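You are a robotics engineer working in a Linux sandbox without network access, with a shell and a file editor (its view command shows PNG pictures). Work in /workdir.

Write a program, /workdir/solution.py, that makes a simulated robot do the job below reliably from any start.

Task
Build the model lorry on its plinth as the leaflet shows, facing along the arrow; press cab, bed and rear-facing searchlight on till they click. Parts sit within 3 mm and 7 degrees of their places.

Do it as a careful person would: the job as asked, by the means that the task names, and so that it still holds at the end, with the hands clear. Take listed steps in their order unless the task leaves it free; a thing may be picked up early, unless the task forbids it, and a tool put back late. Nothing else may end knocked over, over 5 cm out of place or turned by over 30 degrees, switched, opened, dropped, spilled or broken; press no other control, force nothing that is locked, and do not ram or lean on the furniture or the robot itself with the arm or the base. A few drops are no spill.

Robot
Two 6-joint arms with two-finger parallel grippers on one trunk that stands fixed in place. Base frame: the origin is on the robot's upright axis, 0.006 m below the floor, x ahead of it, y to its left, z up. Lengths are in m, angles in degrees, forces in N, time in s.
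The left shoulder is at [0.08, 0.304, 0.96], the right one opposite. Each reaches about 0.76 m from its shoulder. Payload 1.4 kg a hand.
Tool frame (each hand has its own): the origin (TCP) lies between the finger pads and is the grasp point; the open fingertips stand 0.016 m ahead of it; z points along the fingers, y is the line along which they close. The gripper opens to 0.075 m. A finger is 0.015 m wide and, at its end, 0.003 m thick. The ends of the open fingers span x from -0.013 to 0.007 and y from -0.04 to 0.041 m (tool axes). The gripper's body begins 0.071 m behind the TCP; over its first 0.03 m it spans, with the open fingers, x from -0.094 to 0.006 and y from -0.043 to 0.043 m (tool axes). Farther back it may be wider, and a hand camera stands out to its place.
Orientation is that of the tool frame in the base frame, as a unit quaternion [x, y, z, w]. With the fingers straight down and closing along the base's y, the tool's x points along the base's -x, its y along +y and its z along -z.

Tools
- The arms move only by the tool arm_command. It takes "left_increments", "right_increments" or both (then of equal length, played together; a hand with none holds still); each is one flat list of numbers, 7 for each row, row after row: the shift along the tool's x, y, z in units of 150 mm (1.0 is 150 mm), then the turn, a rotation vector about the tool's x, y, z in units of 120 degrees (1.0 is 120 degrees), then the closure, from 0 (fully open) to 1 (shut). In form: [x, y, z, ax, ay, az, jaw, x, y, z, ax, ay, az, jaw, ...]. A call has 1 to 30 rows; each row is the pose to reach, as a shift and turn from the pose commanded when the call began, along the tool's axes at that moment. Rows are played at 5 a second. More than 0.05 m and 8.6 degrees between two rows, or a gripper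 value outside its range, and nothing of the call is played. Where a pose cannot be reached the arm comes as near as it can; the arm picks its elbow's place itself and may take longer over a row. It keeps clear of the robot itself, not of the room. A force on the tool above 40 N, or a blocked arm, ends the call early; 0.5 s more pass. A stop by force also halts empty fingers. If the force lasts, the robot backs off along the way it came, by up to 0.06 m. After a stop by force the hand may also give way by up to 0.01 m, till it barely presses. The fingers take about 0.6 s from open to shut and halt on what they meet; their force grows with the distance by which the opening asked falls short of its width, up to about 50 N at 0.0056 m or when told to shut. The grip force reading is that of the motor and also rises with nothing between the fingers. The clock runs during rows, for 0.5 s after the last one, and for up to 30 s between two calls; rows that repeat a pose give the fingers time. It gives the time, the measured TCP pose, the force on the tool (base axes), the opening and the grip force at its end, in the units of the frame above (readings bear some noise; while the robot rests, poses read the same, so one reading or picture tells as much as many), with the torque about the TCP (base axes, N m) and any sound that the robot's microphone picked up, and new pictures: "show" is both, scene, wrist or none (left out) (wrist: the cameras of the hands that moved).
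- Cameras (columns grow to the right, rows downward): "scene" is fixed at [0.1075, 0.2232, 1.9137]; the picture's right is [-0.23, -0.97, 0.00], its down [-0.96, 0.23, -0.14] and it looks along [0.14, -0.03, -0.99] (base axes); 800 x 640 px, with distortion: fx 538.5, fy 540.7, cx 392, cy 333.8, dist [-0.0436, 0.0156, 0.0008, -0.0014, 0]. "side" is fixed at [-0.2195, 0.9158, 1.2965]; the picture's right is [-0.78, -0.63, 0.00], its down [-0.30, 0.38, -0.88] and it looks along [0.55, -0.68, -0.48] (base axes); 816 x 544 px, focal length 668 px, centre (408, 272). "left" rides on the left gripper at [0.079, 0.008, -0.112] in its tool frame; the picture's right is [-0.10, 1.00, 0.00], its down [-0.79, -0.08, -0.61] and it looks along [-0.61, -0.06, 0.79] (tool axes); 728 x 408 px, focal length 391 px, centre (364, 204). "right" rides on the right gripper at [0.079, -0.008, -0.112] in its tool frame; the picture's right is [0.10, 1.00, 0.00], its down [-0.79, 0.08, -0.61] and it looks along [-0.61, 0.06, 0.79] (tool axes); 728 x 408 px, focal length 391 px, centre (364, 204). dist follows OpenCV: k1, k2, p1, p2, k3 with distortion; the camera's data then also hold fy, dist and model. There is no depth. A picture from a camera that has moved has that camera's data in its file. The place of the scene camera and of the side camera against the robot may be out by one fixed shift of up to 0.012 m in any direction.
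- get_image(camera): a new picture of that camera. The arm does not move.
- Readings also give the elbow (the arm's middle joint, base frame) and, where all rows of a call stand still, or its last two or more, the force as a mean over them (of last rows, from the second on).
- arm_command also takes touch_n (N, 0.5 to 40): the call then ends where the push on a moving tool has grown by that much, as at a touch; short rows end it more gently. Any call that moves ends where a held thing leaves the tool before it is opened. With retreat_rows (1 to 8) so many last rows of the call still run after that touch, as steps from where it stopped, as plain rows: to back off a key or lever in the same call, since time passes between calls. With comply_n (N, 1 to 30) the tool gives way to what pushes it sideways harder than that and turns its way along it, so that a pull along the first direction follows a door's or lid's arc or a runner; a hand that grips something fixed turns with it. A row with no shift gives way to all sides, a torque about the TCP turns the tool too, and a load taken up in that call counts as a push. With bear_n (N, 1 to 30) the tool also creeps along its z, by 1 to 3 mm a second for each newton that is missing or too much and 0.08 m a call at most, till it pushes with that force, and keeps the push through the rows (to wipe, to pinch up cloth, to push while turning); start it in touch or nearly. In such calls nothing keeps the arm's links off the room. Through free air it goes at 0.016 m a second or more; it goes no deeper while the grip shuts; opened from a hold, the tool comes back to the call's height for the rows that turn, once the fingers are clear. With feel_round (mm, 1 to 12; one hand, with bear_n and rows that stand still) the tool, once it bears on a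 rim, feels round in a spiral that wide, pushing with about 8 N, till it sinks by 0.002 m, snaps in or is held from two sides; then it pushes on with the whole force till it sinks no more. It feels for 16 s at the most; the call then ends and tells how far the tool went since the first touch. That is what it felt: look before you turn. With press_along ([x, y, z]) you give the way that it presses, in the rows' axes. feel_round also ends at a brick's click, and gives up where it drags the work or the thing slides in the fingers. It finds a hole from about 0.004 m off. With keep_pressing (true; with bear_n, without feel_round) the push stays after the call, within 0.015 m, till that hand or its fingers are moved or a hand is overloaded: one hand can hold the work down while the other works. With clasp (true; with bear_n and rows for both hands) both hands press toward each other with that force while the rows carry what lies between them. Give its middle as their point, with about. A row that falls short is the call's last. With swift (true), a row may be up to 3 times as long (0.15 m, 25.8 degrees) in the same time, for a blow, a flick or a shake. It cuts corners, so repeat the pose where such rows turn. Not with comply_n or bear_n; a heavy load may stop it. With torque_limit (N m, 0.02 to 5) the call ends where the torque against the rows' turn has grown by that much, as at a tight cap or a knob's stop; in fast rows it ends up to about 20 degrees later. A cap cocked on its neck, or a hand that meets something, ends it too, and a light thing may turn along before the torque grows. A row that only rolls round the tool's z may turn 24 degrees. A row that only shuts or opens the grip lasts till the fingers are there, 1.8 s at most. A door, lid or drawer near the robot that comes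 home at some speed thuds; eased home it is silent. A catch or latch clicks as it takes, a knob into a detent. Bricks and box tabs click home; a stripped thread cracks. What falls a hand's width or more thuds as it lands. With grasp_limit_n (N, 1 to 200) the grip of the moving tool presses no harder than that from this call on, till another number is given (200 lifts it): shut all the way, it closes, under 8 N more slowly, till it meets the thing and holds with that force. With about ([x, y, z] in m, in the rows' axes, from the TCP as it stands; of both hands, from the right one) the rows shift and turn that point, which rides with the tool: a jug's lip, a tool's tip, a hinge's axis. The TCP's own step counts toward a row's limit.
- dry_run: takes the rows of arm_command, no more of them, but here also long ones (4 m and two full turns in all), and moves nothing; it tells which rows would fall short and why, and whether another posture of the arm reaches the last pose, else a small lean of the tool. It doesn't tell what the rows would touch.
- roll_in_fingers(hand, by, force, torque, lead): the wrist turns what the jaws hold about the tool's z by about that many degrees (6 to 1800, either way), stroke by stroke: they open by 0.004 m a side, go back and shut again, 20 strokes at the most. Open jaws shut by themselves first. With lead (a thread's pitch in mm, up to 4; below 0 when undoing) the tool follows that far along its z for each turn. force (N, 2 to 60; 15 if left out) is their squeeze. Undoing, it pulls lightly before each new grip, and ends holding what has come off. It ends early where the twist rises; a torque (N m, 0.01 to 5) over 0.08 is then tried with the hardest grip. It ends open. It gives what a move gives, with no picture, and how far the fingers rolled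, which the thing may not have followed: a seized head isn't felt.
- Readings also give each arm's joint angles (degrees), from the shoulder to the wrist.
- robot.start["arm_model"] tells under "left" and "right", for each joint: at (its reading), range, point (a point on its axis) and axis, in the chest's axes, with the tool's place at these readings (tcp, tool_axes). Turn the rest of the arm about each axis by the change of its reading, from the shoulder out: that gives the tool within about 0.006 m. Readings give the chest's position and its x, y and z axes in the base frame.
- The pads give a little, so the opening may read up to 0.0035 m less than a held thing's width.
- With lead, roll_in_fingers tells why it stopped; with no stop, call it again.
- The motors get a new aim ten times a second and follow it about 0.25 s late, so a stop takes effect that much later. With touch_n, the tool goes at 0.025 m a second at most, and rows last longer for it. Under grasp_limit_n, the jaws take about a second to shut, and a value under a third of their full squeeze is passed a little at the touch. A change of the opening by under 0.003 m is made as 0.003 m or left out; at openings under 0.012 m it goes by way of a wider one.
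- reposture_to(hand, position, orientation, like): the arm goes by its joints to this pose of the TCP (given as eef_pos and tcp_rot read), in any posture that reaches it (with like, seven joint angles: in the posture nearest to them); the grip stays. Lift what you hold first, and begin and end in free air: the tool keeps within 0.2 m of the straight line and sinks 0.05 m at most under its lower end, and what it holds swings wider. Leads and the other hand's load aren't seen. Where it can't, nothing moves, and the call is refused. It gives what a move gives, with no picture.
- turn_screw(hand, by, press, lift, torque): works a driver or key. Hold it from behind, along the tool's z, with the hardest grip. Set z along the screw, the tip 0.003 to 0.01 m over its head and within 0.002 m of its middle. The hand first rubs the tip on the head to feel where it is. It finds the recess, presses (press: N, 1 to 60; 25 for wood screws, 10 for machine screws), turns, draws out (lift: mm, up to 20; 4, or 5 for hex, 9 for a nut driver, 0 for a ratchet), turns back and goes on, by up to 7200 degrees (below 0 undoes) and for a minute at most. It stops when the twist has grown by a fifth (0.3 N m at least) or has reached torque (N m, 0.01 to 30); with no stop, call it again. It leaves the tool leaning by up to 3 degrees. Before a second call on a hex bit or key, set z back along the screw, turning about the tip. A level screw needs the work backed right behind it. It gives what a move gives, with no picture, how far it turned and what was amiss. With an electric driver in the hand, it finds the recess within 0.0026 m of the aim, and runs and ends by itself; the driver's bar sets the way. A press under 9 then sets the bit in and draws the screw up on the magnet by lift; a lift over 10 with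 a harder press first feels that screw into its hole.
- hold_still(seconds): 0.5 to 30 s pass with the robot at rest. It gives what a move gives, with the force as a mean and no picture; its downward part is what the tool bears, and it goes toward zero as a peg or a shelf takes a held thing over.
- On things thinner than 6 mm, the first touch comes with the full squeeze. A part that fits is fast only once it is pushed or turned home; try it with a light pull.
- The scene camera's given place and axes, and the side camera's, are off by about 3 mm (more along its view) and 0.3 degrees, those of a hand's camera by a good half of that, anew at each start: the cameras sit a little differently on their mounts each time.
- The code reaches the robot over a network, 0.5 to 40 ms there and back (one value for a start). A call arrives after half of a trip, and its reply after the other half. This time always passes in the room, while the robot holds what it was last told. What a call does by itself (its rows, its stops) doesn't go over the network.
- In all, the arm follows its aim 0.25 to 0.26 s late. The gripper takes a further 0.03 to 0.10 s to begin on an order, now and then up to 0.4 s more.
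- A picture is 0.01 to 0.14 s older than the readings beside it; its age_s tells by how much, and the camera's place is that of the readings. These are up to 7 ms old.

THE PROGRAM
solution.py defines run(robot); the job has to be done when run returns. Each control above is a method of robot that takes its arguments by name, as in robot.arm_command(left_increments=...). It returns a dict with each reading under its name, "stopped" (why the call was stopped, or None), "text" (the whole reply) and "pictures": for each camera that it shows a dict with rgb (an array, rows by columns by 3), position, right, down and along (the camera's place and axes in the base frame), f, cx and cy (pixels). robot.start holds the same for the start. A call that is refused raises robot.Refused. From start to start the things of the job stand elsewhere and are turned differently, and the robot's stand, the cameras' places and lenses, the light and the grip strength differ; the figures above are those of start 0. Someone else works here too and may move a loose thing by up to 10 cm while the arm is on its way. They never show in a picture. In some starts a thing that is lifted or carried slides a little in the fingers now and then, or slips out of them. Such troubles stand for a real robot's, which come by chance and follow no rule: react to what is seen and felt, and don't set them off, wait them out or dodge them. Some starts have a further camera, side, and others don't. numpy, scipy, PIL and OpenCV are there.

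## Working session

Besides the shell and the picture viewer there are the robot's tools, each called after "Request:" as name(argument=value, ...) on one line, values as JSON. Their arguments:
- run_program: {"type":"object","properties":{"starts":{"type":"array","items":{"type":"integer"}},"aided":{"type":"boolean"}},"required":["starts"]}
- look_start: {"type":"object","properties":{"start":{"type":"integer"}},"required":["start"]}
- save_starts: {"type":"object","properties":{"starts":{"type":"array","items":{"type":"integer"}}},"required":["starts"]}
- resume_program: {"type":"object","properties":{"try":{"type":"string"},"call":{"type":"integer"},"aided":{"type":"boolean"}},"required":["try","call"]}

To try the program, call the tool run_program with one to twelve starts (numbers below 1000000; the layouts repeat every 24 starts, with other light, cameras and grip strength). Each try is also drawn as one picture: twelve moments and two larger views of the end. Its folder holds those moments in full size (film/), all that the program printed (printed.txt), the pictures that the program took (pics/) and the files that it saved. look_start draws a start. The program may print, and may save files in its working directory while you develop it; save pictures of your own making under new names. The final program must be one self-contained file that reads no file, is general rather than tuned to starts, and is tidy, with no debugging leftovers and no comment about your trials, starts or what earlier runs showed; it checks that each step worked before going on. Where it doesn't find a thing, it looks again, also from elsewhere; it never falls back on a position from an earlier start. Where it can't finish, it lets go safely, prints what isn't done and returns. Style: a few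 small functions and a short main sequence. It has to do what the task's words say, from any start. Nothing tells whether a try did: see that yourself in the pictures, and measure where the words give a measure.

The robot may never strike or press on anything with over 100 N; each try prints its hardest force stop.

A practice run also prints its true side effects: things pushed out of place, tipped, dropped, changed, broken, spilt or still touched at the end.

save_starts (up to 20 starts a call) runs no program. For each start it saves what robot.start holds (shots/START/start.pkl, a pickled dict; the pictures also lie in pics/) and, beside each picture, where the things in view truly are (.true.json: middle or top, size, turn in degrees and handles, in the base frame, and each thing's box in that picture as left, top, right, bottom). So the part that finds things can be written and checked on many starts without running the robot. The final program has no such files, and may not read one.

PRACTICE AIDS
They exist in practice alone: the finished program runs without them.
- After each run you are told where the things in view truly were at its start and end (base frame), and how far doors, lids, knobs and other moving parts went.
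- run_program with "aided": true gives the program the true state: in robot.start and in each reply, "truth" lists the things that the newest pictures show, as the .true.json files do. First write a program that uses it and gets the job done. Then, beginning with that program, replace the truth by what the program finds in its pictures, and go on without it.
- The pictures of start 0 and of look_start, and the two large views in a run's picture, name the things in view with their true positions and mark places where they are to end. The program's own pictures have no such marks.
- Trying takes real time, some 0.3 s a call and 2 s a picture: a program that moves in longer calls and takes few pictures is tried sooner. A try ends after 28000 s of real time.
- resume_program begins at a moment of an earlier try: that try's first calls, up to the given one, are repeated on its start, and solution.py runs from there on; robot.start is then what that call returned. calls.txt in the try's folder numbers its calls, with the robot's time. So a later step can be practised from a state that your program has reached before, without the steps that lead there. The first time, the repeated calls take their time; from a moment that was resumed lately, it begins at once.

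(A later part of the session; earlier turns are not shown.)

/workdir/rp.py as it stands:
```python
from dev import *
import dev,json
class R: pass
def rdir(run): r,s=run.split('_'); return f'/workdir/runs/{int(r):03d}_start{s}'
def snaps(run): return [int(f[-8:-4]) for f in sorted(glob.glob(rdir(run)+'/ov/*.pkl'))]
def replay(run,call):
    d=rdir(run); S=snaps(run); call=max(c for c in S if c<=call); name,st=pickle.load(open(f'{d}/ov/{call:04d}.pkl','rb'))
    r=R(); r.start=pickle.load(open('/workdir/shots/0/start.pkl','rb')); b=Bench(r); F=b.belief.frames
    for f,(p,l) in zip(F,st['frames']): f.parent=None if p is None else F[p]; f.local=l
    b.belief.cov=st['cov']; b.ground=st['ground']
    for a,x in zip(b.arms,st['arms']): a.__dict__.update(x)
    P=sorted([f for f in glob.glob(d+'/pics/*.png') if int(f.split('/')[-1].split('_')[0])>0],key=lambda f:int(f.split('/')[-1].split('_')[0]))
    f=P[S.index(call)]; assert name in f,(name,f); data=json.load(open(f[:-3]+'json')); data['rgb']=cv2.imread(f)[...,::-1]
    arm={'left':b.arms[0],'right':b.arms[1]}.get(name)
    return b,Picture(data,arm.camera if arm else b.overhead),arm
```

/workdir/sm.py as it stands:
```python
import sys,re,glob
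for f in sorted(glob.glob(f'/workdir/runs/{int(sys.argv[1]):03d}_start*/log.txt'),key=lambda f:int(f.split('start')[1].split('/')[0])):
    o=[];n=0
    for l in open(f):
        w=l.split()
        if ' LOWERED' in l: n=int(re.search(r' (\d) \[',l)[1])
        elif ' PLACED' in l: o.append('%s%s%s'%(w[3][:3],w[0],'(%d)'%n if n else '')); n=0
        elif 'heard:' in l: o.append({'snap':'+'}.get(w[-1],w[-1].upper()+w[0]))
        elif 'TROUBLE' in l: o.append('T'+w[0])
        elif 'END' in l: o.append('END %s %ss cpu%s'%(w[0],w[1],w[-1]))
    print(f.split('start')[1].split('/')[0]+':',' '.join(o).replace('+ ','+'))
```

```bash
cd /workdir && cat src/g_plan.py && cat src/e_arm.py
```

```text
# ---------------------------------------------------------------- planning

FINGER_SKINS = [(Shape(f.solids[:2]).skin(6), Shape(f.solids[2:]).skin(16)) for f in FINGERS]
HAND_SKINS = [Shape([solid]).skin(20) for solid in HAND.solids]
LIMB_SKINS = {k: shape.skin(40) for k, shape in LIMBS.items()}
LIMB_SKINS[1] = LIMB_SKINS[1][LIMB_SKINS[1][:, 2] > 150]
GAZES = np.array([turn(Z, yaw) @ turn(Y, 90 + down) @ turn(Z, roll) for yaw, down, roll
                  in itertools.product(range(0, 360, 15), range(15, 86, 10), (0, 120, 150, 180, 210, 240))])


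def hand_pieces(tools, gaps, caution=1):
    """The hand as (points, poses, padding) pieces."""
    pieces = [(points, tools, 4 * caution) for points in HAND_SKINS]
    for (tip, root), s in zip(FINGER_SKINS, (1, -1)):
        poses = tools.copy()
        poses[:, :3, 3] += s * np.reshape(gaps, (-1, 1)) / 2 * tools[:, :3, 1]
        pieces += [(tip, poses, 0), (root, poses, 2 * caution)]
    return pieces


def least_gaps(pieces, obstacles, floor, enough):
    """For each pose, how near the pieces come to the obstacles and the floor, up to `enough`."""
    least = np.full(len(pieces[0][1]), float(enough))
    obstacles = [(shape, inv(T)) for shape, T in obstacles]
    for points, poses, padding in pieces:
        middle = (points.min(0) + points.max(0)) / 2
        middles, radius = poses[:, :3] @ np.r_[middle, 1], norm(points - middle, axis=1).max() + padding
        least = np.minimum(least, (poses[:, 2, :3] @ points.T).min(1) + poses[:, 2, 3] - floor - padding)
        for shape, back in obstacles:
            near = shape.hull.box_distance(apply(back, middles)) - radius < np.where(least > -8, least, -np.inf)
            if near.any():
                local = back @ poses[near]
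                there = points @ local[:, :3, :3].transpose(0, 2, 1) + local[:, None, :3, 3]
                least[near] = np.minimum(least[near], shape.distance(there, least[near, None] + padding).min(1) - padding)
    return least


def clearance(bench, arm, joints, gaps, without=(), enough=30):
    """How far the arm, with what it holds, stays from everything else in each posture."""
    links = link_poses(arm.base, joints)
    held = [each for thing in bench.on(arm) if thing not in without for each in (thing, *bench.on(thing))]
    pieces = hand_pieces(links[-1], gaps, arm.caution) + [(points, links[k], 10) for k, points in LIMB_SKINS.items()]
    pieces += [(skin_of(thing.kind), links[-1] @ inv(arm.T) @ thing.T, 0) for thing in held]
    room = least_gaps(pieces, bench.bodies([arm, *held, *without]), bench.table.T[2, 3], enough)
    near = (links[-1][:, 0, 3] < 340) & (room > 0)
    if near.any():
        as_read = link_poses(arm.base, joints[near] - arm.misreading(joints[near], -1, 1)[0])[-1]
        pieces = hand_pieces(as_read, np.broadcast_to(gaps, near.shape)[near])
        room[near] = np.minimum(room[near], least_gaps(pieces, [(TRUNK, SAME)], -np.inf, enough + 8) - 8)
    return room


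def roomy_opening(bench, arm, tool, least):
    """The opening, from `least` upward, that leaves the fingers most room at a tool pose, as long as each step gains."""
    gaps = np.minimum(least + np.arange(0, 21, 4), WIDEST)
    tools = np.array([tool] * len(gaps))
    fingers = least_gaps(hand_pieces(tools, gaps)[len(HAND_SKINS):], bench.bodies(bench.arms), -np.inf, 14)
    room = clearance(bench, arm, joints_for(arm.base, tools), gaps, enough=5)
    return gaps[np.cumprod((np.diff(fingers) > 0.8) & (room[1:] > room[0] - 0.3)).sum()]


@functools.cache
def skin_of(kind):
    return kind.shape.skin(10)


@functools.cache
def grips_of(kind):
    """The grips in which the hand touches the part with its pads alone."""
    tools, widths = np.array([g.tool for g in kind.grips]), np.array([g.width for g in kind.grips])
    bodies = [(kind.shape, SAME)] + [(SIDE_BOARD.shape, slot) for slot in SLOTS if kind.name == "slotted block"]
    room = np.min([least_gaps(hand_pieces(tools, widths + more), bodies, -np.inf, 3) for more in (6, 13)], 0)
    return [Grip(g.tool, g.width, g.cost + 3 - r) for g, r in zip(kind.grips, room) if r > 0.9]


def strain(arm, tools):
    """A cost that grows toward the ends of the joints' ranges and is infinite beyond."""
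    room = arm.room(joints_for(arm.base, tools)) - arm.caution * np.array([3, 4, 14, 2, 3, 4])
    return np.where(room > 0, (6, 6, 24, 6, 6, 6) / (np.abs(room) + (2, 2, 5, 2, 2, 2)), np.inf).sum(-1)


def grip_strain(arm, tools):
    """The strain of working at these poses, with room to lift and to draw back, plus costs for leaning and for past mishaps."""
    cost = (np.degrees(np.arccos(np.clip(-tools[..., 2, 2], -1, 1))) / 30) ** 2
    cost[cost > 8] = np.inf
    some = np.isfinite(cost)
    cost[some] += np.max([strain(arm, T) for T in (tools[some], shift(0, 0, 25) @ tools[some], tools[some] @ shift(0, 0, -25))], 0)
    for T in arm.mishaps:
        cost[some] += 5 * np.exp(-(((tools[some] - T) * (2.5, 2.5, 2.5, 0.015)) ** 2).sum((1, 2)))
    return cost


def grip_costs(bench, thing, places, holds):
    """For each (arm, grip), the least cost of holding the thing at one of these places, and which place that is."""
    costs = np.full((len(holds), len(places)), np.inf)
    for arm in bench.arms:
        rows = np.array([k for k, hold in enumerate(holds) if hold[0] is arm], int)
        if len(rows):
            tools = places @ np.array([holds[k][1].tool for k in rows])[:, None]
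            cost = grip_strain(arm, tools)
            some = np.isfinite(cost) & (cost <= cost.min(1, keepdims=True) + 4)
            shut, opened = np.array([(holds[k][1].width, holds[k][1].opening) for k in rows])[np.nonzero(some)[0]].T
            room = np.min([clearance(bench, arm, joints_for(arm.base, tools[some] @ shift(0, 0, -back)), gaps, [thing, *bench.arms], 15)
                           for back, gaps in ((0, shut), (0, opened), (25, opened))], 0)
            cost[some] += np.where(room > 0.9, 8 / np.maximum(room, 0.9), np.inf)
            costs[rows] = np.where(some, cost, np.inf) + [[holds[k][1].cost] for k in rows]
    return costs.min(1), places[costs.argmin(1)]


def free_places(bench, thing):
    """Poses in which the thing could stand on bare table for a while, and a cost for the unsteady or cramped ones."""
    random, rests = np.random.default_rng(0), []
    for rest in thing.kind.rests:
        extent = np.ptp(apply(rest, thing.shape.hull.points), axis=0)
        if extent[2] < 4 * extent[:2].min() and (rest is thing.kind.rests[0] or rest is thing.rest or np.abs(rest[2, :3]).max() > 0.9999):
            rests.append((rest, 0.3 * (extent[2] / extent[:2].min()) ** 2))
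    turned = np.array([turn(Z, yaw) @ rest for yaw in range(0, 360, 5) for rest, _ in rests])
    places, costs = np.resize(turned, (20000, 4, 4)), np.resize([cost for _, cost in rests], 20000)
    places[:, :3, 3] += random.uniform((200, -600, 0), (680, 600, 0), (len(places), 3)) + bench.table.T[2, 3] * Z
    inside = random.permutation(np.nonzero((bench.ground @ places[:, [0, 1, 3], 3].T).max(0) < -20)[0])
    places, costs = places[inside], costs[inside]
    points = np.concatenate([apply(local, shape.skin(25)) for shape, local in bench.group(thing)[0]])
    room = least_gaps([(points, places, 0)], bench.bodies([thing, *bench.on(thing), *bench.arms]), -np.inf, 60)
    free = np.nonzero(room > 16)[0][:max(300, 250000 // len(thing.kind.twins) // len(grips_of(thing.kind)))]
    corners = (places[free] @ np.c_[points, np.ones(len(points))].T)[:, [0, 1, 3]]
    overhang = np.maximum((bench.ground @ corners).max((1, 2)), 0)
    return places[free], costs[free] + 30 / room[free] + (overhang / 15) ** 2 + norm(places[free, :3, 3] - thing.centre, axis=1) / 400


def rough_costs(bench, thing, places):
    """Like grip_costs for every place and hold, but with the table as the only obstacle."""
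    grips = grips_of(thing.kind)
    costs = np.full((len(places), len(bench.arms), len(grips)), np.inf)
    _, examples, rest = np.unique(places[:, 2].round(3), axis=0, return_index=True, return_inverse=True)
    for twin in thing.kind.twins:
        tools = twin @ np.array([grip.tool for grip in grips])
        pieces = hand_pieces((places[examples, None] @ tools).reshape(-1, 4, 4), [grip.opening for grip in grips] * len(examples))
        room = least_gaps(pieces, [], bench.table.T[2, 3], 15).reshape(len(examples), -1)[rest.ravel()]
        p, g = np.nonzero(room > 0.9)
        for k, arm in enumerate(bench.arms):
            costs[p, k, g] = np.minimum(costs[p, k, g], grip_strain(arm, places[p] @ tools[g]) + 8 / room[p, g])
    return (costs + [grip.cost + 0.3 for grip in grips]).reshape(len(places), costs.shape[1] * len(grips))


class Move:
    """An arm takes a thing that lies at `start` in a grip and brings it to `end`; `offer` is a move that holds it out at `start`."""

    def __init__(self, hold, start, end, final, offer=None):
        (self.arm, self.grip), self.start, self.end, self.final, self.offer = hold, start, end, final, offer


def holds_of(bench, thing):
    return list(itertools.product(bench.arms, grips_of(thing.kind)))


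def easiest_costs(bench, thing, choices):
    """Like grip_costs for every hold, over (place, extra cost) choices."""
    holds = holds_of(bench, thing)
    costs, places = map(np.array, zip(*[grip_costs(bench, thing, place @ thing.kind.twins, holds) for place, _ in choices]))
    costs += [extra + np.zeros(len(holds)) for _, extra in choices]
    return costs.min(0), places[costs.argmin(0), np.arange(len(holds))]


def pick_costs(bench, thing):
    """The costs of the holds where the thing is now; a board in its slot, and at a pinch anything, rocks to suit the fingers."""
    choices = [(thing.T, 0)]
    if thing.parent is bench.block:
        choices += [(thing.T @ rocked(rock), abs(rock) / 2) for rock in np.arange(-12, 13, 4) - np.degrees(rotvec(thing.local)[0])]
    elif bench.arms[0].caution < 1:
        closing = np.array([(thing.T @ grip.tool)[:3, 1] for _, grip in holds_of(bench, thing)])
        for pivot, rock in itertools.product((shift(*thing.centre) @ turn(Z, yaw) for yaw in range(0, 360, 36)), (9, 18)):
            choices.append((pivot @ turn(X, rock) @ inv(pivot) @ thing.T, np.where(np.abs(closing @ pivot[:3, 0]) < 0.33, rock, np.inf)))
    return easiest_costs(bench, thing, choices)


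def seat_costs(bench, seat):
    return easiest_costs(bench, seat.part, [(seat.T @ slant, 1.5 * apart(slant, SAME)[1]) for slant in seat.slants])


def plan(bench, seat, regrip_cost=4):
    """The first move on the easiest way to the seat, which may set its part down to change grip or hand."""
    thing, twins, holds = seat.part, seat.part.kind.twins, holds_of(bench, seat.part)
    (first, starts), (last, ends) = pick_costs(bench, thing), seat_costs(bench, seat)
    direct = (first + last).argmin()
    bound = first[direct] + last[direct]
    if bound > first.min() + last.min() + regrip_cost + 4:
        places, stay = free_places(bench, thing)
        costs = rough_costs(bench, thing, places)
        checked = {}
        while len(places) and len(checked) < 150:
            total, stops = cheapest_chain(first, costs, stay + regrip_cost, last)
            if total >= bound:
                break
            if all(stop in checked for stop in stops):
                trace("plan", thing, total, [(holds[k], places[p]) for p, k in stops])
                return Move(holds[stops[0][1]], starts[stops[0][1]], checked[stops[0]], False)
            for p, k in set(stops) - set(checked):
                (costs[p, k],), (checked[p, k],) = grip_costs(bench, thing, places[p] @ twins, [holds[k]])
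    if np.isfinite(bound):
        trace("plan", thing, bound, [(holds[direct], ends[direct])])
        return Move(holds[direct], starts[direct], ends[direct], True)
    for _, g, t, given, taken in sorted(handovers(bench, thing, first, last), key=lambda option: option[0])[:60]:
        if can_meet(bench, thing, holds[g], given, holds[t], taken):
            trace("plan", thing, _, [(holds[g], given @ inv(holds[g][1].tool)), (holds[t], taken @ inv(holds[t][1].tool)), (holds[t], ends[t])])
            offer = Move(holds[g], starts[g], given @ inv(holds[g][1].tool), False)
            return Move(holds[t], taken @ inv(holds[t][1].tool), ends[t], True, offer)
    raise dead_end(bench, f"no way to bring the {thing.name} to its place")


def dead_end(bench, message):
    """The trouble to raise where no plan is found; the next one may use narrower margins."""
    for arm in bench.arms:
        arm.caution *= 0.6
    return Trouble(message)


def handovers(bench, thing, first, last):
    """Ways to pass a thing from hand to hand: their cost, the numbers of the two holds, and the two tool poses."""
    holds, twins = holds_of(bench, thing), thing.kind.twins[::len(thing.kind.twins) // 8 + 1]
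    tools, openings = np.array([grip.tool for _, grip in holds]), np.array([grip.opening for _, grip in holds])
    air = np.concatenate([shift(x, y, 190 + bench.table.T[2, 3]) @ GAZES for x in (330, 420) for y in (-90, 0, 90)])
    for giver in bench.arms:
        own, effort = np.array([arm is giver for arm, _ in holds]), grip_strain(giver, air)
        easy, takers = np.argsort(effort)[:1200], np.repeat(np.nonzero(~own & np.isfinite(last))[0], len(twins))
        for g in sorted(np.nonzero(own & np.isfinite(first))[0], key=first.item)[:16] if len(takers) else ():
            takes, hand = inv(tools[g]) @ np.resize(twins, (len(takers), 4, 4)) @ tools[takers], hand_bodies(SAME, holds[g][1].width + 4)
            room = np.min([least_gaps(hand_pieces(takes, openings[takers] - less), hand, -np.inf, 15) for less in (0, 13)], 0)
            costs = first[g] + last[takers] + np.where(room > 3, 60 / np.maximum(room, 3), np.inf)
            for t in np.argsort(costs)[:min(np.isfinite(costs).sum(), 6)]:
                total = costs[t] + effort[easy] + grip_strain(bench.other(giver), air[easy] @ takes[t])
                if np.isfinite(total.min()):
                    yield total.min(), g, takers[t], air[easy][total.argmin()], air[easy][total.argmin()] @ takes[t]


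def can_meet(bench, thing, giving, given, taking, taken):
    """Whether two holds have room at these tool poses, with both arms in place."""
    (giver, grip), (taker, other_grip) = giving, taking
    with giver.imagined_at(given, grip.width):
        return (clearance(bench, giver, joints_for(giver.base, given[None]), grip.width, [thing, taker])[0] > 25
                and clearance(bench, taker, joints_for(taker.base, taken[None]), other_grip.opening, [thing])[0] > 2)


def plan_shift(bench, thing, seats):
    """The move to bare table from where the thing, or what it carries, will best go to these seats."""
    holds, (first, starts), (places, stay) = holds_of(bench, thing), pick_costs(bench, thing), free_places(bench, thing)
    if not np.isfinite(first).any():
        raise dead_end(bench, f"no hand gets at the {thing.name}")
    guess = stay + (first + rough_costs(bench, thing, places)).min(1)
< truncated lines 249-371 >
....5, 0, -124) @ turn(Y, -38))])
LIMBS = {1: Shape([box(both(40), both(45), (-40, 304), WHITE)]),
         2: Shape([box((-98, -24), both(38), (-10, 280), WHITE), box((-98, 40), both(45), (-40, 70), BLACK)]),
         3: Shape([box((-85, 32), both(36), (-32, 106), BLACK)])}
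STAND = Shape([box((-80, 158), both(445), (795, 862), BLACK), box((-85, 5), both(45), (862, 1500), BLACK)]
              + [box(both(42, 60), both(42, y), (862, 960), BLACK) for y in both(300)])
TRUNK = Shape(STAND.solids + [box((18, 130), both(50, y), (960, 1100), BLACK) for y in both(300)])


def hand_bodies(tool, gap):
    return [(finger, tool @ shift(0, s * gap / 2)) for finger, s in zip(FINGERS, (1, -1))] + [(HAND, tool)]


def link_poses(base, joints):
    """Poses of the six links and of the tool, for any array of joint angles."""
    T, poses = shift(*base), []
    for k, axis in enumerate(AXES):
        step = np.tile(shift(*LINKS[k]), joints.shape[:-1] + (1, 1))
        a, b = (axis + 1) % 3, (axis + 2) % 3
        step[..., a, a] = step[..., b, b] = np.cos(joints[..., k])
        step[..., b, a], step[..., a, b] = np.sin(joints[..., k]), -np.sin(joints[..., k])
        T = T @ step
        poses.append(T)
    return poses + [T @ shift(*TCP)]


def joints_for(base, tools):
    """Joint angles with the elbow up for any array of tool poses; out of reach, the elbow is past its limit."""
    wrist = tools[..., :3, 3] - tools[..., :3, :3] @ TCP - base
    swing = np.arctan2(wrist[..., 1], wrist[..., 0])
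    cos, sin = np.cos(swing)[..., None], np.sin(swing)[..., None]
    out, across = cos * tools[..., 0, :3] + sin * tools[..., 1, :3], cos * tools[..., 1, :3] - sin * tools[..., 0, :3]
    pitch = np.arctan2(-out[..., 2], -tools[..., 2, 2]) + np.pi
    r = norm(wrist[..., :2], axis=-1) - LINKS[1, 0] - LINKS[4, 2] * np.sin(pitch)
    z = wrist[..., 2] - LINKS[4, 2] * np.cos(pitch)
    upper, fore = LINKS[2, 2], norm(LINKS[3])
    bend = np.arccos(np.clip((r * r + z * z - upper ** 2 - fore ** 2) / (2 * upper * fore), -1, 1))
    shoulder = np.arctan2(r, z) - np.arctan2(fore * np.sin(bend), upper + fore * np.cos(bend))
    elbow = bend - np.arctan2(LINKS[3, 0], LINKS[3, 2])
    return np.stack([swing, shoulder, elbow, pitch - shoulder - elbow, -np.arcsin(np.clip(across[..., 2], -1, 1)),
                     np.arctan2(across[..., 0], across[..., 1])], -1)


def twists(links, pivot):
    """The step about the pivot that each joint makes as it turns, as the columns of a matrix."""
    axes = np.stack([link[..., :3, axis] for link, axis in zip(links, AXES)], -2)
    places = np.stack([link[..., :3, 3] for link in links[:6]], -2)
    return np.concatenate([np.cross(axes, pivot[..., None, :] - places), axes], -1).swapaxes(-1, -2)


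def weight_torques(links):
    torques = 0
    for k, weight in enumerate(LINK_WEIGHTS, 1):
        middle = (links[k][..., :3, 3] + links[k + 1][..., :3, 3]) / 2
        torques -= weight / 1000 * twists(links, middle)[..., 2, :] * (np.arange(6) <= k)
    return torques


def leeway(joints):
    """Degrees by which each joint stays inside its range."""
    return np.degrees(np.minimum(joints - LIMITS[0], LIMITS[1] - joints))


class Trouble(Exception):
    """A step did not work."""


class Barred(Trouble):
    """The robot would not follow a way."""


class Hidden(Trouble):
    """A place cannot be looked at."""


class Arm(Frame):
    """The frame is the tool's true pose: the read joints, their learnt errors, and a little slack."""
    SLACK = spread(0.8, 0.16)
    SUBSETS = np.array(list(itertools.product((0, 1), repeat=6)))[1:]

    def __init__(self, belief, robot, side):
        super().__init__(belief, None, SAME, self.SLACK)
        self.robot, self.side, self.outward = robot, side, 1 if side == "left" else -1
        self.base = np.array([60, 300 * self.outward, 960.0])
        sizes = np.r_[np.radians([4, 0.9, 0.9, 2.8, 2.5, 2.8, 0.001, 0.03, 0.03, 0.1, 0.15, 0.2]), 15, 15, 15, np.radians([1, 1.5, 4.5])]
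        self.error_slot = belief.add(np.diag(sizes ** 2))
        self.errors = np.r_[np.zeros(6), np.radians([0, 0.03, 0.03, 0.48, 0.4, 0.4]), np.zeros(6)]
        self.friction, self.bias = FRICTION, np.radians([0, -0.25, -0.15, 0, 0, 0])
        self.read = self.aim = self.taken_up = self.reading(robot.start)
        self.jaw, self.opening, self.clicks, self.caution, self.mishaps = 0.0, WIDEST, 0, 1, []
        self.note(robot.start)
        self.lens = Picture(robot.start["pictures"][side])
        self.camera = Frame(belief, self, inv(link_poses(self.base, self.read)[-1]) @ self.lens.T, spread((1.6, 1.2, 2.2), 0.2))
        self.assume_calibrated()

    def assume_calibrated(self):
        """With the fingers straight down, the errors leave the fingertips within some millimetres of the reading."""
        for x, y in itertools.product((220, 400), (-220, 150)):
            tool = shift(*self.base + (x, y * self.outward, -130)) @ turn(Y, 180)
            joints, H = joints_for(self.base, tool), np.zeros((3, len(self.belief.cov)))
            H[:, self.error_slot] = self.jacobian(joints, tool[:3, 3])[:3] @ self.misreading(joints)[1]
            self.belief.absorb(H, np.eye(3) / 6 ** 2, -H[:, self.error_slot] @ self.errors / 6 ** 2, np.zeros((3, 3)))

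    def misreading(self, joints, towards=1, rounds=2):
        """True less read angles, from the read ones (towards 1) or the true ones (-1), and its slope by the errors.

        The errors are each joint's zero, its sag under weight, and a shift and turn of the whole arm. The joints
        stand in for that shift and turn, but by no more than a limit, which tells near full stretch.
        """
        sag = np.eye(6) * weight_torques(link_poses(self.base, joints))[..., None]
        own, whole = self.errors[:6] + sag @ self.errors[6:12], 0
        for _ in range(rounds):
            links = link_poses(self.base, np.maximum(joints + towards * whole / 2 + min(towards, 0) * own, LIMITS[0] + 0.03))
            slope = np.linalg.inv(twists(links, self.base))
            whole = slope @ self.errors[12:]
            size = np.maximum(norm(whole, axis=-1, keepdims=True) / 0.19, 1)
            whole = whole / size
        unit = whole * (size > 1) / 0.19
        slope = (slope - unit[..., None] * (unit[..., None, :] @ slope)) / size[..., None]
        return own + whole, np.concatenate([np.eye(6) + 0 * sag, sag, slope], -1)

    def room(self, joints):
        """Degrees by which both the true and the read angles stay inside their ranges."""
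        room = leeway(joints)
        some = room.min(-1) > 0
        room[some] = np.minimum(room[some], leeway(joints[some] - self.misreading(joints[some], -1, 1)[0]))
        return room

    def jacobian(self, joints, pivot):
        return twists(link_poses(self.base, joints), pivot)

    def strength(self, tool):
        """The hardest downward push, up to what is of use, that the soft joints bear at a tool pose."""
        return min(34, 0.27 / np.abs(self.jacobian(joints_for(self.base, tool), tool[:3, 3])[2] / STIFFNESS).max())

    def reading(self, reply):
        """The joint angles, refined by the finer reading of the tool."""
        get = lambda name: np.array(reply[f"{self.side}_{name}"])
        mirror = np.array([-self.outward, 1, 1, 1, -self.outward, -self.outward])
        read = np.radians(get("joint angles")[[0, 1, 3, 4, 5, 6]] - (0, 0, 0, 0, 90, 0)) * mirror
        tool = pose(Rotation.from_quat(get("tcp_rot")).as_matrix(), 1000 * get("eef_pos"))
        J = self.jacobian(read, tool[:3, 3])
        weighted = J.T @ np.linalg.inv(spread(0.13, 0.045))
        miss = between(link_poses(self.base, read)[-1], tool)
        return read + np.linalg.solve(weighted @ J + np.eye(6) / np.radians(0.035) ** 2, weighted @ miss)

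    def note(self, reply):
        read = self.reading(reply)
        kept = np.exp(-(np.degrees(norm(read - self.read)) + 0.2) / 50)
        self.local = nudged(SAME, kept * between(SAME, self.local))
        self.belief.fade(self.slot, kept, (1 - kept ** 2) * self.SLACK)
        coasted = np.abs(read - self.read) > 0.08
        self.read, self.gap = read, 1000 * float(reply[f"{self.side}_finger_gap"])
        self.taken_up = np.where(coasted, read, np.clip(self.taken_up, read - BACKLASH, read + BACKLASH))
        self.clicks += any(sound in reply["text"].partition("heard")[2] for sound in ("snap", "click"))
        trace("note", self, reply)
        self.correct(np.zeros(len(self.belief.cov)))

    def correct(self, errors):
        super().correct(errors)
        self.errors = self.errors + errors[self.error_slot]
        self.misread, self.terms = self.misreading(self.read)
        self.joints = self.taken_up - GIVE * (self.aim - self.read) + self.misread
        self.links = link_poses(self.base, self.joints)

    @property
    def carrier(self):
        return self.links[-1]

    def motion(self, pivot):
        H = super().motion(pivot)
        H[:, self.error_slot] = self.jacobian(self.joints, pivot) @ self.terms
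        return H

    @contextlib.contextmanager
    def imagined_at(self, tool, gap):
        kept, self.links, self.gap = (self.links, self.gap), link_poses(self.base, joints_for(self.base, tool)), gap
        try:
            yield
        finally:
            self.links, self.gap = kept

    def bodies(self):
        return hand_bodies(self.T, self.gap) + [(shape, self.links[k]) for k, shape in LIMBS.items()]

    def play(self, aims):
        """Sends joint aims as rows of tool poses, with more rows where the steps are too long."""
        rows = [self.aim]
        for aim in np.clip(aims, LIMITS[0] + 0.005, LIMITS[1] - 0.005):
            mm, degrees = apart(*link_poses(self.base, np.array([rows[-1], aim]))[-1])
            rows += list(np.linspace(rows[-1], aim, int(max(mm / 42, degrees / 7.5, np.abs(aim - rows[-1]).max() / 0.14)) + 2)[1:])
        while len(rows) > 1:
            tools = link_poses(self.base, np.array(rows[:31]))[-1]
            steps = [np.r_[T[:3, 3] / 150, np.degrees(rotvec(T)) / 120, self.jaw] for T in inv(tools[0]) @ tools[1:]]
            steps = list(itertools.takewhile(lambda step: norm(step[3:6]) < 1.25, steps))
            order = {f"{self.side}_increments": np.ravel(steps).tolist()}
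            if "fall short" in self.robot.dry_run(**order)["text"]:
                raise Barred(f"the {self.side} arm would not get there")
            reply = self.robot.arm_command(**order)
            rows = rows[len(steps):]
            self.aim = self.reading(reply) if reply["stopped"] else rows[0]
            self.note(reply)
            if reply["stopped"]:
                raise Trouble(f"the {self.side} arm was stopped: {reply['stopped']}")

    def lead(self, reads, ahead):
        """Leads the joints through these readings, each one ahead of its friction, and then takes the load off."""
        ways = np.tanh(np.diff(np.r_[[self.read], reads], axis=0) / np.radians(0.04))
        aims = reads + self.bias + ways * ahead
        self.play([*aims, aims[-1], reads[-1] + self.bias])

    def follow(self, path):
        self.lead(path - self.misreading(path, -1)[0], 0.85 * self.friction)

    def glide(self, goal, step=10):
        """Moves the tool along a straight line."""
        start, way = self.T, between(self.T, goal)
        count = int(max(norm(way[:3]), 150 * norm(way[3:])) / step) + 1
        path = joints_for(self.base, np.array([nudged(start, way * (k + 1) / count) for k in range(count)]) @ inv(self.local))
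        if leeway(path).min() < -4:
            raise Trouble(f"the {self.side} arm does not reach")
        self.follow(path)

    def settle(self, goal, weights, tries=12):
        """Steps as few joints as will do till the weighted miss is below 1; returns the number of steps."""
        extra = np.zeros(6)
        for count in range(tries):
            miss = weights @ between(self.T, goal)
            trace("settle", miss)
            if norm(miss) < 1 + 0.04 * count or (extra > 0.7 * self.friction).any():
                break
            A = (weights @ self.jacobian(self.joints, self.T[:3, 3])) * self.SUBSETS[:, None]
            steps = np.linalg.pinv(A) @ miss
            left = norm(miss - np.einsum("sij,sj->si", A, steps), axis=1) + (leeway(self.read + 1.2 * steps) < 1).any(1)
            step = steps[(norm(A * SCATTER, axis=(1, 2)) + left + 20 * np.maximum(left - 0.75 - 0.03 * count, 0)).argmin()]
            step, before = np.clip(step, -0.06, 0.06) * (np.abs(step) > 1e-6), self.read
            step += (step != 0) * (self.taken_up - self.read + np.sign(step) * BACKLASH)
            self.lead([before + step], self.friction + extra)
            trace("data", self.side, step, self.read - before, self.bias, self.friction, extra)
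            stuck = np.abs(self.read - before) < 0.3 * np.abs(step)
            unhindered = (np.abs(before + step - self.read) < 1.3 * FRICTION).all()
            short = np.clip(before + step - self.read + np.sign(step) * extra, -0.01, 0.01) * (step != 0) * ~stuck * unhindered
            self.bias = np.clip(self.bias + 0.25 * short, -0.6 * FRICTION, 0.6 * FRICTION)
            self.friction = np.clip(self.friction + 0.2 * short * np.sign(step), FRICTION / 2, FRICTION * 2)
            extra = np.where(stuck, np.minimum(extra + 0.2 * self.friction, FRICTION), 0)
        return count

    def sink(self, mm, shakes=0):
        """Lowers the tool by the shoulder alone, so that its way is known exactly; the wrist may shake more and more."""
        high = self.read + self.bias
        high[1] = max(high[1] + self.friction[1], self.aim[1])
        low = high + np.eye(6)[1] * mm / abs(self.jacobian(self.joints, self.T[:3, 3])[2, 1])
        if shakes:
            wobble = [(0, 0, 0, np.cos(a), np.sin(a), np.sin(1.7 * a)) for a in 0.85 * np.arange(shakes)]
            self.play([*np.linspace(high, low, shakes) + np.linspace(1.4, 2.8, shakes)[:, None] * self.friction * wobble, low, low])
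        else:
            self.play([*np.linspace(self.aim, low, 5)[2:], low])

    def bear(self, goal, forces):
        """Aims at the goal and pushes on what is there with each of the forces in turn."""
        way = joints_for(self.base, goal @ inv(self.local)) - self.joints
        share = np.minimum(np.arange(1, len(forces) + 1) / min(len(forces), 4), 1)[:, None]
        push = forces @ self.jacobian(self.joints, apply(self.T, (-1, 0, 8)))[:3] / STIFFNESS
        unloaded = self.joints - self.misread
        self.play(unloaded + self.bias + share * way + np.tanh(way / np.radians(0.2)) * self.friction + (1 + GIVE) * push)

    def relax(self):
        for _ in range(1 + (np.abs(self.aim - self.read).max() > 0.08)):
            self.play(np.linspace(self.aim, self.read + self.bias - GIVE * (self.aim - self.read), 4)[1:])

    def open_to(self, gap):
        jaw = float(np.clip(1 - gap / WIDEST, 0, 1))
        if jaw != self.jaw:
            self.jaw = jaw
            self.play([self.aim] * 2)
```

Request:
run_program(starts=[528005,82,27,1010,312002,456003,3,14])

```text
start 528005: the program ran to its end; ended at 1650 s after 1603 calls; force stops 0; side effects: none; picture: runs/039_start528005/film.png
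truly, at the start (base frame, m): wheel axle middle [0.72, 0.293, 0.755], turned 92.0 degrees; wheel axle middle [0.504, 0.047, 0.755], turned -106.0 degrees; wheel axle middle [0.618, 0.209, 0.755], turned -118.0 degrees; lorry chassis middle [0.36, 0.235, 0.752], turned -94.0 degrees; model radiator middle [0.358, -0.504, 0.754], turned -179.0 degrees; lorry bonnet middle [0.246, -0.486, 0.752], turned -147.0 degrees; spare wheel middle [0.374, -0.008, 0.741], turned -132.0 degrees; side board middle [0.441, -0.426, 0.756], turned -77.0 degrees; side board middle [0.476, -0.418, 0.756], turned -77.0 degrees; tail board middle [0.512, -0.409, 0.756], turned -77.0 degrees; lorry cab middle [0.36, -0.335, 0.758], turned 134.0 degrees; lorry bed middle [0.318, -0.197, 0.759], turned -99.0 degrees; searchlight middle [0.558, -0.266, 0.752], turned 66.0 degrees; slotted block middle [0.476, -0.418, 0.743], turned -77.0 degrees
truly, at the end (base frame, m): wheel axle middle [0.46, -0.162, 0.769], turned 79.0 degrees; wheel axle middle [0.481, -0.047, 0.769], turned -101.0 degrees; wheel axle middle [0.451, -0.208, 0.769], turned -100.0 degrees; lorry chassis middle [0.467, -0.118, 0.781], turned -100.0 degrees; model radiator middle [0.486, -0.017, 0.809], turned -101.0 degrees; lorry bonnet middle [0.48, -0.05, 0.807], turned -100.0 degrees; spare wheel middle [0.452, -0.2, 0.812], turned -167.0 degrees; side board middle [0.417, -0.173, 0.819], turned 80.0 degrees; side board middle [0.495, -0.187, 0.819], turned 80.0 degrees; tail board middle [0.446, -0.235, 0.819], turned -10.0 degrees; lorry cab middle [0.472, -0.095, 0.822], turned -100.0 degrees; lorry bed middle [0.456, -0.182, 0.814], turned -100.0 degrees; searchlight middle [0.459, -0.161, 0.851], turned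 -101.0 degrees
Setback: the right arm was stopped: stopped in row 10 (right hand): the held thing left the tool; the commanded pose is now the measured one
The lorry is built.

start 82: the program ran to its end; ended at 2251 s after 2210 calls; force stops 0; side effects: none; picture: runs/039_start82/film.png
truly, at the start (base frame, m): wheel axle middle [0.573, 0.367, 0.77], turned 25.0 degrees; wheel axle middle [0.435, 0.135, 0.77], turned -84.0 degrees; wheel axle middle [0.469, 0.568, 0.77], turned 3.0 degrees; lorry chassis middle [0.338, 0.366, 0.767], turned -82.0 degrees; model radiator middle [0.551, -0.232, 0.769], turned -77.0 degrees; lorry bonnet middle [0.481, 0.054, 0.767], turned 86.0 degrees; spare wheel middle [0.345, 0.085, 0.756], turned -53.0 degrees; side board middle [0.666, -0.162, 0.771], turned -69.0 degrees; side board middle [0.699, -0.149, 0.771], turned -69.0 degrees; tail board middle [0.733, -0.137, 0.771], turned -69.0 degrees; lorry cab middle [0.555, -0.126, 0.773], turned 18.0 degrees; lorry bed middle [0.42, -0.125, 0.774], turned 132.0 degrees; searchlight middle [0.582, -0.313, 0.767], turned -147.0 degrees
truly, at the end (base frame, m): wheel axle middle [0.579, 0.049, 0.784], turned 100.0 degrees; wheel axle middle [0.551, 0.211, 0.784], turned -81.0 degrees; wheel axle middle [0.571, 0.097, 0.784], turned -81.0 degrees; lorry chassis middle [0.564, 0.14, 0.796], turned -80.0 degrees; model radiator middle [0.546, 0.241, 0.824], turned -80.0 degrees; lorry bonnet middle [0.552, 0.208, 0.822], turned 100.0 degrees; spare wheel middle [0.578, 0.057, 0.827], turned -130.0 degrees; side board middle [0.535, 0.072, 0.834], turned -81.0 degrees; side board middle [0.614, 0.085, 0.834], turned -81.0 degrees; tail board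 middle [0.584, 0.023, 0.834], turned 9.0 degrees; lorry cab middle [0.56, 0.163, 0.837], turned -81.0 degrees; lorry bed middle [0.575, 0.076, 0.829], turned -81.0 degrees; searchlight middle [0.572, 0.095, 0.867], turned -80.0 degrees
Setback: the left arm was stopped: stopped in row 19 (left hand): the held thing left the tool; the commanded pose is now the measured one
Setback: the fingers do not get round the searchlight
The lorry is built.

start 27: the program ran to its end; ended at 1908 s after 1896 calls; force stops 0; side effects: none; picture: runs/039_start27/film.png
truly, at the start (base frame, m): wheel axle middle [0.381, 0.343, 0.768], turned 99.0 degrees; wheel axle middle [0.668, 0.094, 0.768], turned -158.0 degrees; wheel axle middle [0.57, 0.462, 0.768], turned -90.0 degrees; lorry chassis middle [0.385, 0.178, 0.765], turned 86.0 degrees; model radiator middle [0.529, -0.324, 0.767], turned -79.0 degrees; lorry bonnet middle [0.426, -0.007, 0.765], turned -122.0 degrees; spare wheel middle [0.562, 0.344, 0.754], turned 117.0 degrees; side board middle [0.693, -0.208, 0.769], turned -66.0 degrees; side board middle [0.726, -0.193, 0.769], turned -66.0 degrees; tail board middle [0.759, -0.179, 0.769], turned -66.0 degrees; lorry cab middle [0.454, -0.444, 0.771], turned -85.0 degrees; lorry bed middle [0.384, -0.271, 0.772], turned 92.0 degrees; searchlight middle [0.718, -0.37, 0.765], turned -21.0 degrees
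truly, at the end (base frame, m): wheel axle middle [0.557, -0.076, 0.782], turned 95.0 degrees; wheel axle middle [0.543, 0.087, 0.782], turned -85.0 degrees; wheel axle middle [0.553, -0.028, 0.782], turned -85.0 degrees; lorry chassis middle [0.549, 0.015, 0.794], turned -85.0 degrees; model radiator middle [0.54, 0.117, 0.822], turned -85.0 degrees; lorry bonnet middle [0.543, 0.084, 0.82], turned -85.0 degrees; spare wheel middle [0.557, -0.068, 0.825], turned 99.0 degrees; side board middle [0.595, -0.044, 0.832], turned -85.0 degrees; side board middle [0.514, -0.051, 0.832], turned -85.0 degrees; tail board middle [0.559, -0.104, 0.832], turned 5.0 degrees; lorry cab middle [0.547, 0.039, 0.835], turned -85.0 degrees; lorry bed middle [0.555, -0.05, 0.827], turned -85.0 degrees; searchlight middle [0.553, -0.029, 0.864], turned -85.0 degrees
The lorry is built.

start 1010: the program ran to its end; ended at 1969 s after 1832 calls; force stops 0; side effects: none; picture: runs/039_start1010/film.png
truly, at the start (base frame, m): wheel axle middle [0.614, 0.142, 0.769], turned 67.0 degrees; wheel axle middle [0.533, 0.231, 0.769], turned -98.0 degrees; wheel axle middle [0.528, 0.338, 0.769], turned -166.0 degrees; lorry chassis middle [0.382, 0.28, 0.765], turned -84.0 degrees; model radiator middle [0.507, -0.353, 0.768], turned 28.0 degrees; lorry bonnet middle [0.423, -0.392, 0.766], turned -14.0 degrees; spare wheel middle [0.638, 0.232, 0.755], turned 75.0 degrees; side board middle [0.581, -0.312, 0.77], turned -75.0 degrees; side board middle [0.616, -0.303, 0.77], turned -75.0 degrees; tail board middle [0.65, -0.293, 0.77], turned -75.0 degrees; lorry cab middle [0.639, -0.496, 0.771], turned 123.0 degrees; lorry bed middle [0.412, -0.111,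 0.773], turned 74.0 degrees; searchlight middle [0.394, -0.291, 0.765], turned 135.0 degrees; slotted block middle [0.616, -0.303, 0.756], turned -75.0 degrees
truly, at the end (base frame, m): wheel axle middle [0.563, 0.064, 0.783], turned 94.0 degrees; wheel axle middle [0.573, -0.1, 0.783], turned -87.0 degrees; wheel axle middle [0.57, -0.052, 0.783], turned -86.0 degrees; lorry chassis middle [0.567, -0.008, 0.794], turned -86.0 degrees; model radiator middle [0.56, 0.095, 0.823], turned -86.0 degrees; lorry bonnet middle [0.562, 0.062, 0.821], turned -86.0 degrees; spare wheel middle [0.572, -0.092, 0.826], turned 35.0 degrees; side board middle [0.531, -0.074, 0.833], turned 94.0 degrees; side board middle [0.611, -0.068, 0.833], turned 94.0 degrees; tail board middle [0.574, -0.127, 0.833], turned 4.0 degrees; lorry cab middle [0.565, 0.016, 0.836], turned -86.0 degrees; lorry bed middle [0.571, -0.073, 0.828], turned -86.0 degrees; searchlight middle [0.57, -0.052, 0.866], turned -86.0 degrees
The lorry is built.

start 312002: the program ran to its end; ended at 1873 s after 1798 calls; force stops 0; side effects: none; picture: runs/039_start312002/film.png
truly, at the start (base frame, m): wheel axle middle [0.614, 0.142, 0.771], turned 67.0 degrees; wheel axle middle [0.533, 0.231, 0.77], turned -98.0 degrees; wheel axle middle [0.528, 0.338, 0.77], turned -166.0 degrees; lorry chassis middle [0.382, 0.28, 0.767], turned -84.0 degrees; model radiator middle [0.507, -0.353, 0.769], turned 28.0 degrees; lorry bonnet middle [0.423, -0.392, 0.767], turned -14.0 degrees; spare wheel middle [0.638, 0.232, 0.756], turned 75.0 degrees; side board middle [0.581, -0.312, 0.771], turned -75.0 degrees; side board middle [0.616, -0.303, 0.771], turned -75.0 degrees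; tail board middle [0.65, -0.293, 0.771], turned -75.0 degrees; lorry cab middle [0.639, -0.496, 0.773], turned 123.0 degrees; lorry bed middle [0.412, -0.111, 0.774], turned 74.0 degrees; searchlight middle [0.394, -0.291, 0.767], turned 135.0 degrees; slotted block middle [0.616, -0.303, 0.758], turned -75.0 degrees
truly, at the end (base frame, m): wheel axle middle [0.563, 0.064, 0.784], turned 94.0 degrees; wheel axle middle [0.573, -0.1, 0.784], turned -86.0 degrees; wheel axle middle [0.57, -0.052, 0.784], turned -86.0 degrees; lorry chassis middle [0.567, -0.008, 0.796], turned -86.0 degrees; model radiator middle [0.56, 0.094, 0.825], turned -86.0 degrees; lorry bonnet middle [0.562, 0.061, 0.823], turned -86.0 degrees; spare wheel middle [0.572, -0.091, 0.828], turned 29.0 degrees; side board middle [0.53, -0.073, 0.835], turned -87.0 degrees; side board middle [0.61, -0.068, 0.835], turned -87.0 degrees; tail board middle [0.574, -0.126, 0.835], turned -177.0 degrees; lorry cab middle [0.565, 0.016, 0.838], turned -87.0 degrees; lorry bed middle [0.571, -0.073, 0.83], turned -87.0 degrees; searchlight middle [0.569, -0.052, 0.867], turned -87.0 degrees
The lorry is built.

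start 456003: the program ran to its end; ended at 1790 s after 1688 calls; force stops 0; side effects: none; picture: runs/039_start456003/film.png
truly, at the start (base frame, m): wheel axle middle [0.381, 0.343, 0.768], turned 99.0 degrees; wheel axle middle [0.668, 0.094, 0.768], turned -158.0 degrees; wheel axle middle [0.57, 0.462, 0.768], turned -90.0 degrees; lorry chassis middle [0.385, 0.178, 0.764], turned 86.0 degrees; model radiator middle [0.529, -0.324, 0.767], turned -79.0 degrees; lorry bonnet middle [0.426, -0.007, 0.765], turned -122.0 degrees; spare wheel middle [0.562, 0.344, 0.754], turned 117.0 degrees; side board middle [0.693, -0.208, 0.769], turned -66.0 degrees; side board middle [0.726, -0.193, 0.769], turned -66.0 degrees; tail board middle [0.759, -0.179, 0.769], turned -66.0 degrees; lorry cab middle [0.454, -0.444, 0.77], turned -85.0 degrees; lorry bed middle [0.384, -0.271, 0.772], turned 92.0 degrees; searchlight middle [0.718, -0.37, 0.764], turned -21.0 degrees
truly, at the end (base frame, m): wheel axle middle [0.558, -0.075, 0.782], turned 95.0 degrees; wheel axle middle [0.543, 0.088, 0.782], turned -85.0 degrees; wheel axle middle [0.553, -0.027, 0.782], turned -85.0 degrees; lorry chassis middle [0.55, 0.017, 0.793], turned -85.0 degrees; model radiator middle [0.54, 0.119, 0.822], turned -85.0 degrees; lorry bonnet middle [0.543, 0.086, 0.82], turned -85.0 degrees; spare wheel middle [0.557, -0.066, 0.825], turned 30.0 degrees; side board middle [0.596, -0.042, 0.832], turned -85.0 degrees; side board middle [0.516, -0.049, 0.832], turned -85.0 degrees; tail board middle [0.56, -0.102, 0.832], turned 5.0 degrees; lorry cab middle [0.548, 0.04, 0.835], turned -85.0 degrees; lorry bed middle [0.556, -0.049, 0.827], turned -85.0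 degrees; searchlight middle [0.554, -0.027, 0.864], turned -85.0 degrees
The lorry is built.

start 3: the program ran to its end; ended at 2165 s after 1775 calls; force stops 0; side effects: none; picture: runs/039_start3/film.png
truly, at the start (base frame, m): wheel axle middle [0.319, 0.488, 0.761], turned 99.0 degrees; wheel axle middle [0.605, 0.239, 0.761], turned -158.0 degrees; wheel axle middle [0.508, 0.607, 0.761], turned -90.0 degrees; lorry chassis middle [0.322, 0.323, 0.757], turned 86.0 degrees; model radiator middle [0.466, -0.178, 0.76], turned -79.0 degrees; lorry bonnet middle [0.364, 0.138, 0.758], turned -122.0 degrees; spare wheel middle [0.499, 0.489, 0.747], turned 117.0 degrees; side board middle [0.63, -0.063, 0.762], turned -66.0 degrees; side board middle [0.663, -0.048, 0.762], turned -66.0 degrees; tail board middle [0.696, -0.033, 0.762], turned -66.0 degrees; lorry cab middle [0.391, -0.299, 0.763], turned -85.0 degrees; lorry bed middle [0.322, -0.126, 0.765], turned 92.0 degrees; searchlight middle [0.656, -0.225, 0.757], turned -21.0 degrees
truly, at the end (base frame, m): wheel axle middle [0.495, 0.069, 0.775], turned 95.0 degrees; wheel axle middle [0.481, 0.232, 0.775], turned -85.0 degrees; wheel axle middle [0.491, 0.117, 0.775], turned -85.0 degrees; lorry chassis middle [0.486, 0.16, 0.786], turned -85.0 degrees; model radiator middle [0.478, 0.262, 0.815], turned -85.0 degrees; lorry bonnet middle [0.481, 0.229, 0.813], turned -85.0 degrees; spare wheel middle [0.494, 0.076, 0.818], turned 78.0 degrees; side board middle [0.637, -0.062, 0.758], turned -66.0 degrees; side board middle [0.657, -0.052, 0.762], turned -66.0 degrees; tail board middle [0.686, -0.033, 0.762], turned -66.0 degrees; lorry cab middle [0.484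, 0.184, 0.828], turned -86.0 degrees; lorry bed middle [0.492, 0.095, 0.82], turned -86.0 degrees; searchlight middle [0.656, -0.225, 0.757], turned -21.0 degrees
Setback: the right arm was stopped: stopped in row 7 (right hand): the held thing left the tool; the commanded pose is now the measured one
Setback: no better place for the slotted block
Setback: no better place for the slotted block
Setback: the slotted block is not where it was
Setback: the fingers do not get round the side board
Setback: the fingers do not get round the side board
Setback: the side board is not where it was
Setback: no way to bring the side board to its place
Setback: the side board is not where it was
Setback: the side board is not where it was
Setback: the side board is not where it was
Setback: the fingers do not get round the side board
Setback: the side board is not where it was
Setback: the side board is not where it was
Setback: the right arm was stopped: stopped in row 6 (right hand): the held thing left the tool; the commanded pose is now the measured one
Not done: side board, side board, tail board, searchlight

start 14: the program ran to its end; ended at 1711 s after 1846 calls; force stops 0; side effects: none; picture: runs/039_start14/film.png
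truly, at the start (base frame, m): wheel axle middle [0.476, 0.592, 0.76], turned -67.0 degrees; wheel axle middle [0.418, 0.419, 0.76], turned -177.0 degrees; wheel axle middle [0.257, 0.635, 0.76], turned -27.0 degrees; lorry chassis middle [0.292, 0.357, 0.757], turned -92.0 degrees; model radiator middle [0.441, -0.351, 0.759], turned 157.0 degrees; lorry bonnet middle [0.612, -0.221, 0.757], turned -2.0 degrees; spare wheel middle [0.512, -0.023, 0.746], turned -51.0 degrees; side board middle [0.498, -0.121, 0.761], turned -101.0 degrees; side board middle [0.534, -0.128, 0.761], turned -101.0 degrees; tail board middle [0.569, -0.134, 0.761], turned -101.0 degrees; lorry cab middle [0.323, -0.192, 0.763], turned 83.0 degrees; lorry bed middle [0.322, 0.121, 0.764], turned 175.0 degrees; searchlight middle [0.314, -0.085, 0.757], turned 74.0 degrees; slotted block middle [0.534, -0.128, 0.748], turned -101.0 degrees; leaflet middle [0.676, 0.265, 0.872], turned -98.0 degrees
truly, at the end (base frame, m): wheel axle middle [0.468, 0.1, 0.774], turned -81.0 degrees; wheel axle middle [0.445, 0.262, 0.774], turned 99.0 degrees; wheel axle middle [0.461, 0.147, 0.774], turned -81.0 degrees; lorry chassis middle [0.455, 0.191, 0.786], turned -82.0 degrees; model radiator middle [0.441, 0.293, 0.814], turned -82.0 degrees; lorry bonnet middle [0.445, 0.26, 0.812], turned 98.0 degrees; spare wheel middle [0.512, -0.023, 0.746], turned -51.0 degrees; side board middle [0.498, -0.121, 0.761], turned -101.0 degrees; side board middle [0.534, -0.128, 0.761], turned -101.0 degrees; tail board middle [0.569, -0.134, 0.761], turned -101.0 degrees; lorry cab middle [0.453, 0.212, 0.827], turned 98.0 degrees; lorry bed middle [0.322, 0.121, 0.764], turned 175.0 degrees; searchlight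 middle [0.314, -0.085, 0.757], turned 74.0 degrees
Setback: the cab does not go in
Not done: cab, bed, spare wheel, side board, side board, tail board, searchlight
```

```bash
cd /workdir && python3 sm.py 39 2>&1 | tail -40; grep -h -A0 "AGAIN\|TROUBLE" runs/039_start*/*.txt | head -0; ls runs/039_start14/; cat lg.py; cat vw.py
```

```text
3: axl88 axl136 axl184 cha230 bon275 rad326 cab392 +cab417 bed510 +bed529 spa580 T609 T624 T633 T651 T723 T770 T790 T802 T816 T832 T846 T881 T913 T934 T959 END 1027 3809s cpu1993
14: axl97 axl140 axl188 cha233 bon314 rad405 T690 cab836 cab865 cab893 cab917 cab923 cab946 cab968 cab990 cab1013 cab1035 cab1059 END 1067 1904s cpu101
27: axl90 axl150 axl198 cha279 bon333 rad430 cab511 +cab538 bed608 +bed634 spa723 sid840 sid903 tai952 sea1020 +sea1046 END 1106 2162s cpu253
82: axl89 axl141 axl185 cha236 bon288 rad383 cab507 +cab528 T590 bed669 +bed698 spa748 sid854 sid946 tai1010 T1037 +sea1195(1) END 1278 2403s cpu262
1010: axl86 axl131 axl180 cha269 bon317 rad424 cab538 +cab563 bed657 +bed678 spa743 sid850 sid903 tai955 +sea1014 END 1075 2174s cpu249
312002: axl89 axl142 axl205 cha277 bon336 rad415 cab515 +cab539 bed641 +bed662 spa713 sid816 sid875 tai925 +sea989 END 1058 2121s cpu257
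456003: axl90 axl137 axl181 cha261 bon320 rad409 cab486 +cab510 bed575 +bed596 spa647 sid738 sid792 tai846 sea912 +sea938 END 996 1843s cpu225
528005: axl111 axl156 axl204 T232 cha291 bon341 rad420 cab495 +cab514 bed581 +bed600 spa648 sid724 sid790 tai841 sea902 +sea928 END 945 1540s cpu106
calls.txt
data.pkl
film
film.png
log.txt
ov
pics
printed.txt
solution.py
import sys,re
# lg.py run from to [all]
run=sys.argv[1]; a=int(sys.argv[2]) if len(sys.argv)>2 else 0; b=int(sys.argv[3]) if len(sys.argv)>3 else 99999; full=len(sys.argv)>4
r,s=run.split('_'); n=0
for l in open(f'/workdir/runs/{int(r):03d}_start{s}/log.txt'):
    m=re.match(r' *(\d+) +(\d+) (.*)',l)
    if not m: 
        if b==99999 and (not l.startswith(' ') or 'File' in l): print(l.rstrip()[:160])
        continue
    if not a<=int(m[1])<=b: continue
    t=re.sub(r'\s+',' ',m[3]).replace('[ ','[').replace(' ]',']').replace('. ',' ').replace('.]',']').strip()
    if t.startswith('settle') and not full: n+=1; continue
    if t.startswith('see') and not full:
        v=re.search(r'([01]\.\d\d) \d+ \[(.*)\]',t); x=[abs(float(k)) for k in v[2].split()]
        if float(v[1])>=.5 and max(x)<3: continue
    if t.startswith('find') and not full and float(re.search(r'(-?\d\.\d\d)|$',t)[1] or 0)>.35: continue
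    if 'bottle' in t or t.startswith('!! stops so'): continue
    print(m[1],('(s%d) '%(n-1) if n>1 else '')+t[:200]); n=0
from rp import *
# vw.py run call,call,.. name [name..]
o=[]
for c in sys.argv[2].split(','):
    b,p,arm=replay(sys.argv[1],int(c)); B=[(t.shape,t.T) for n in sys.argv[3:] for t in b.all(n)]
    o.append(overlay(p,B+(hand_bodies(arm.T,arm.gap)[:2] if arm else []),crop=False,scale=1))
cv2.imwrite('/tmp/v.png',mont(o,2))
```

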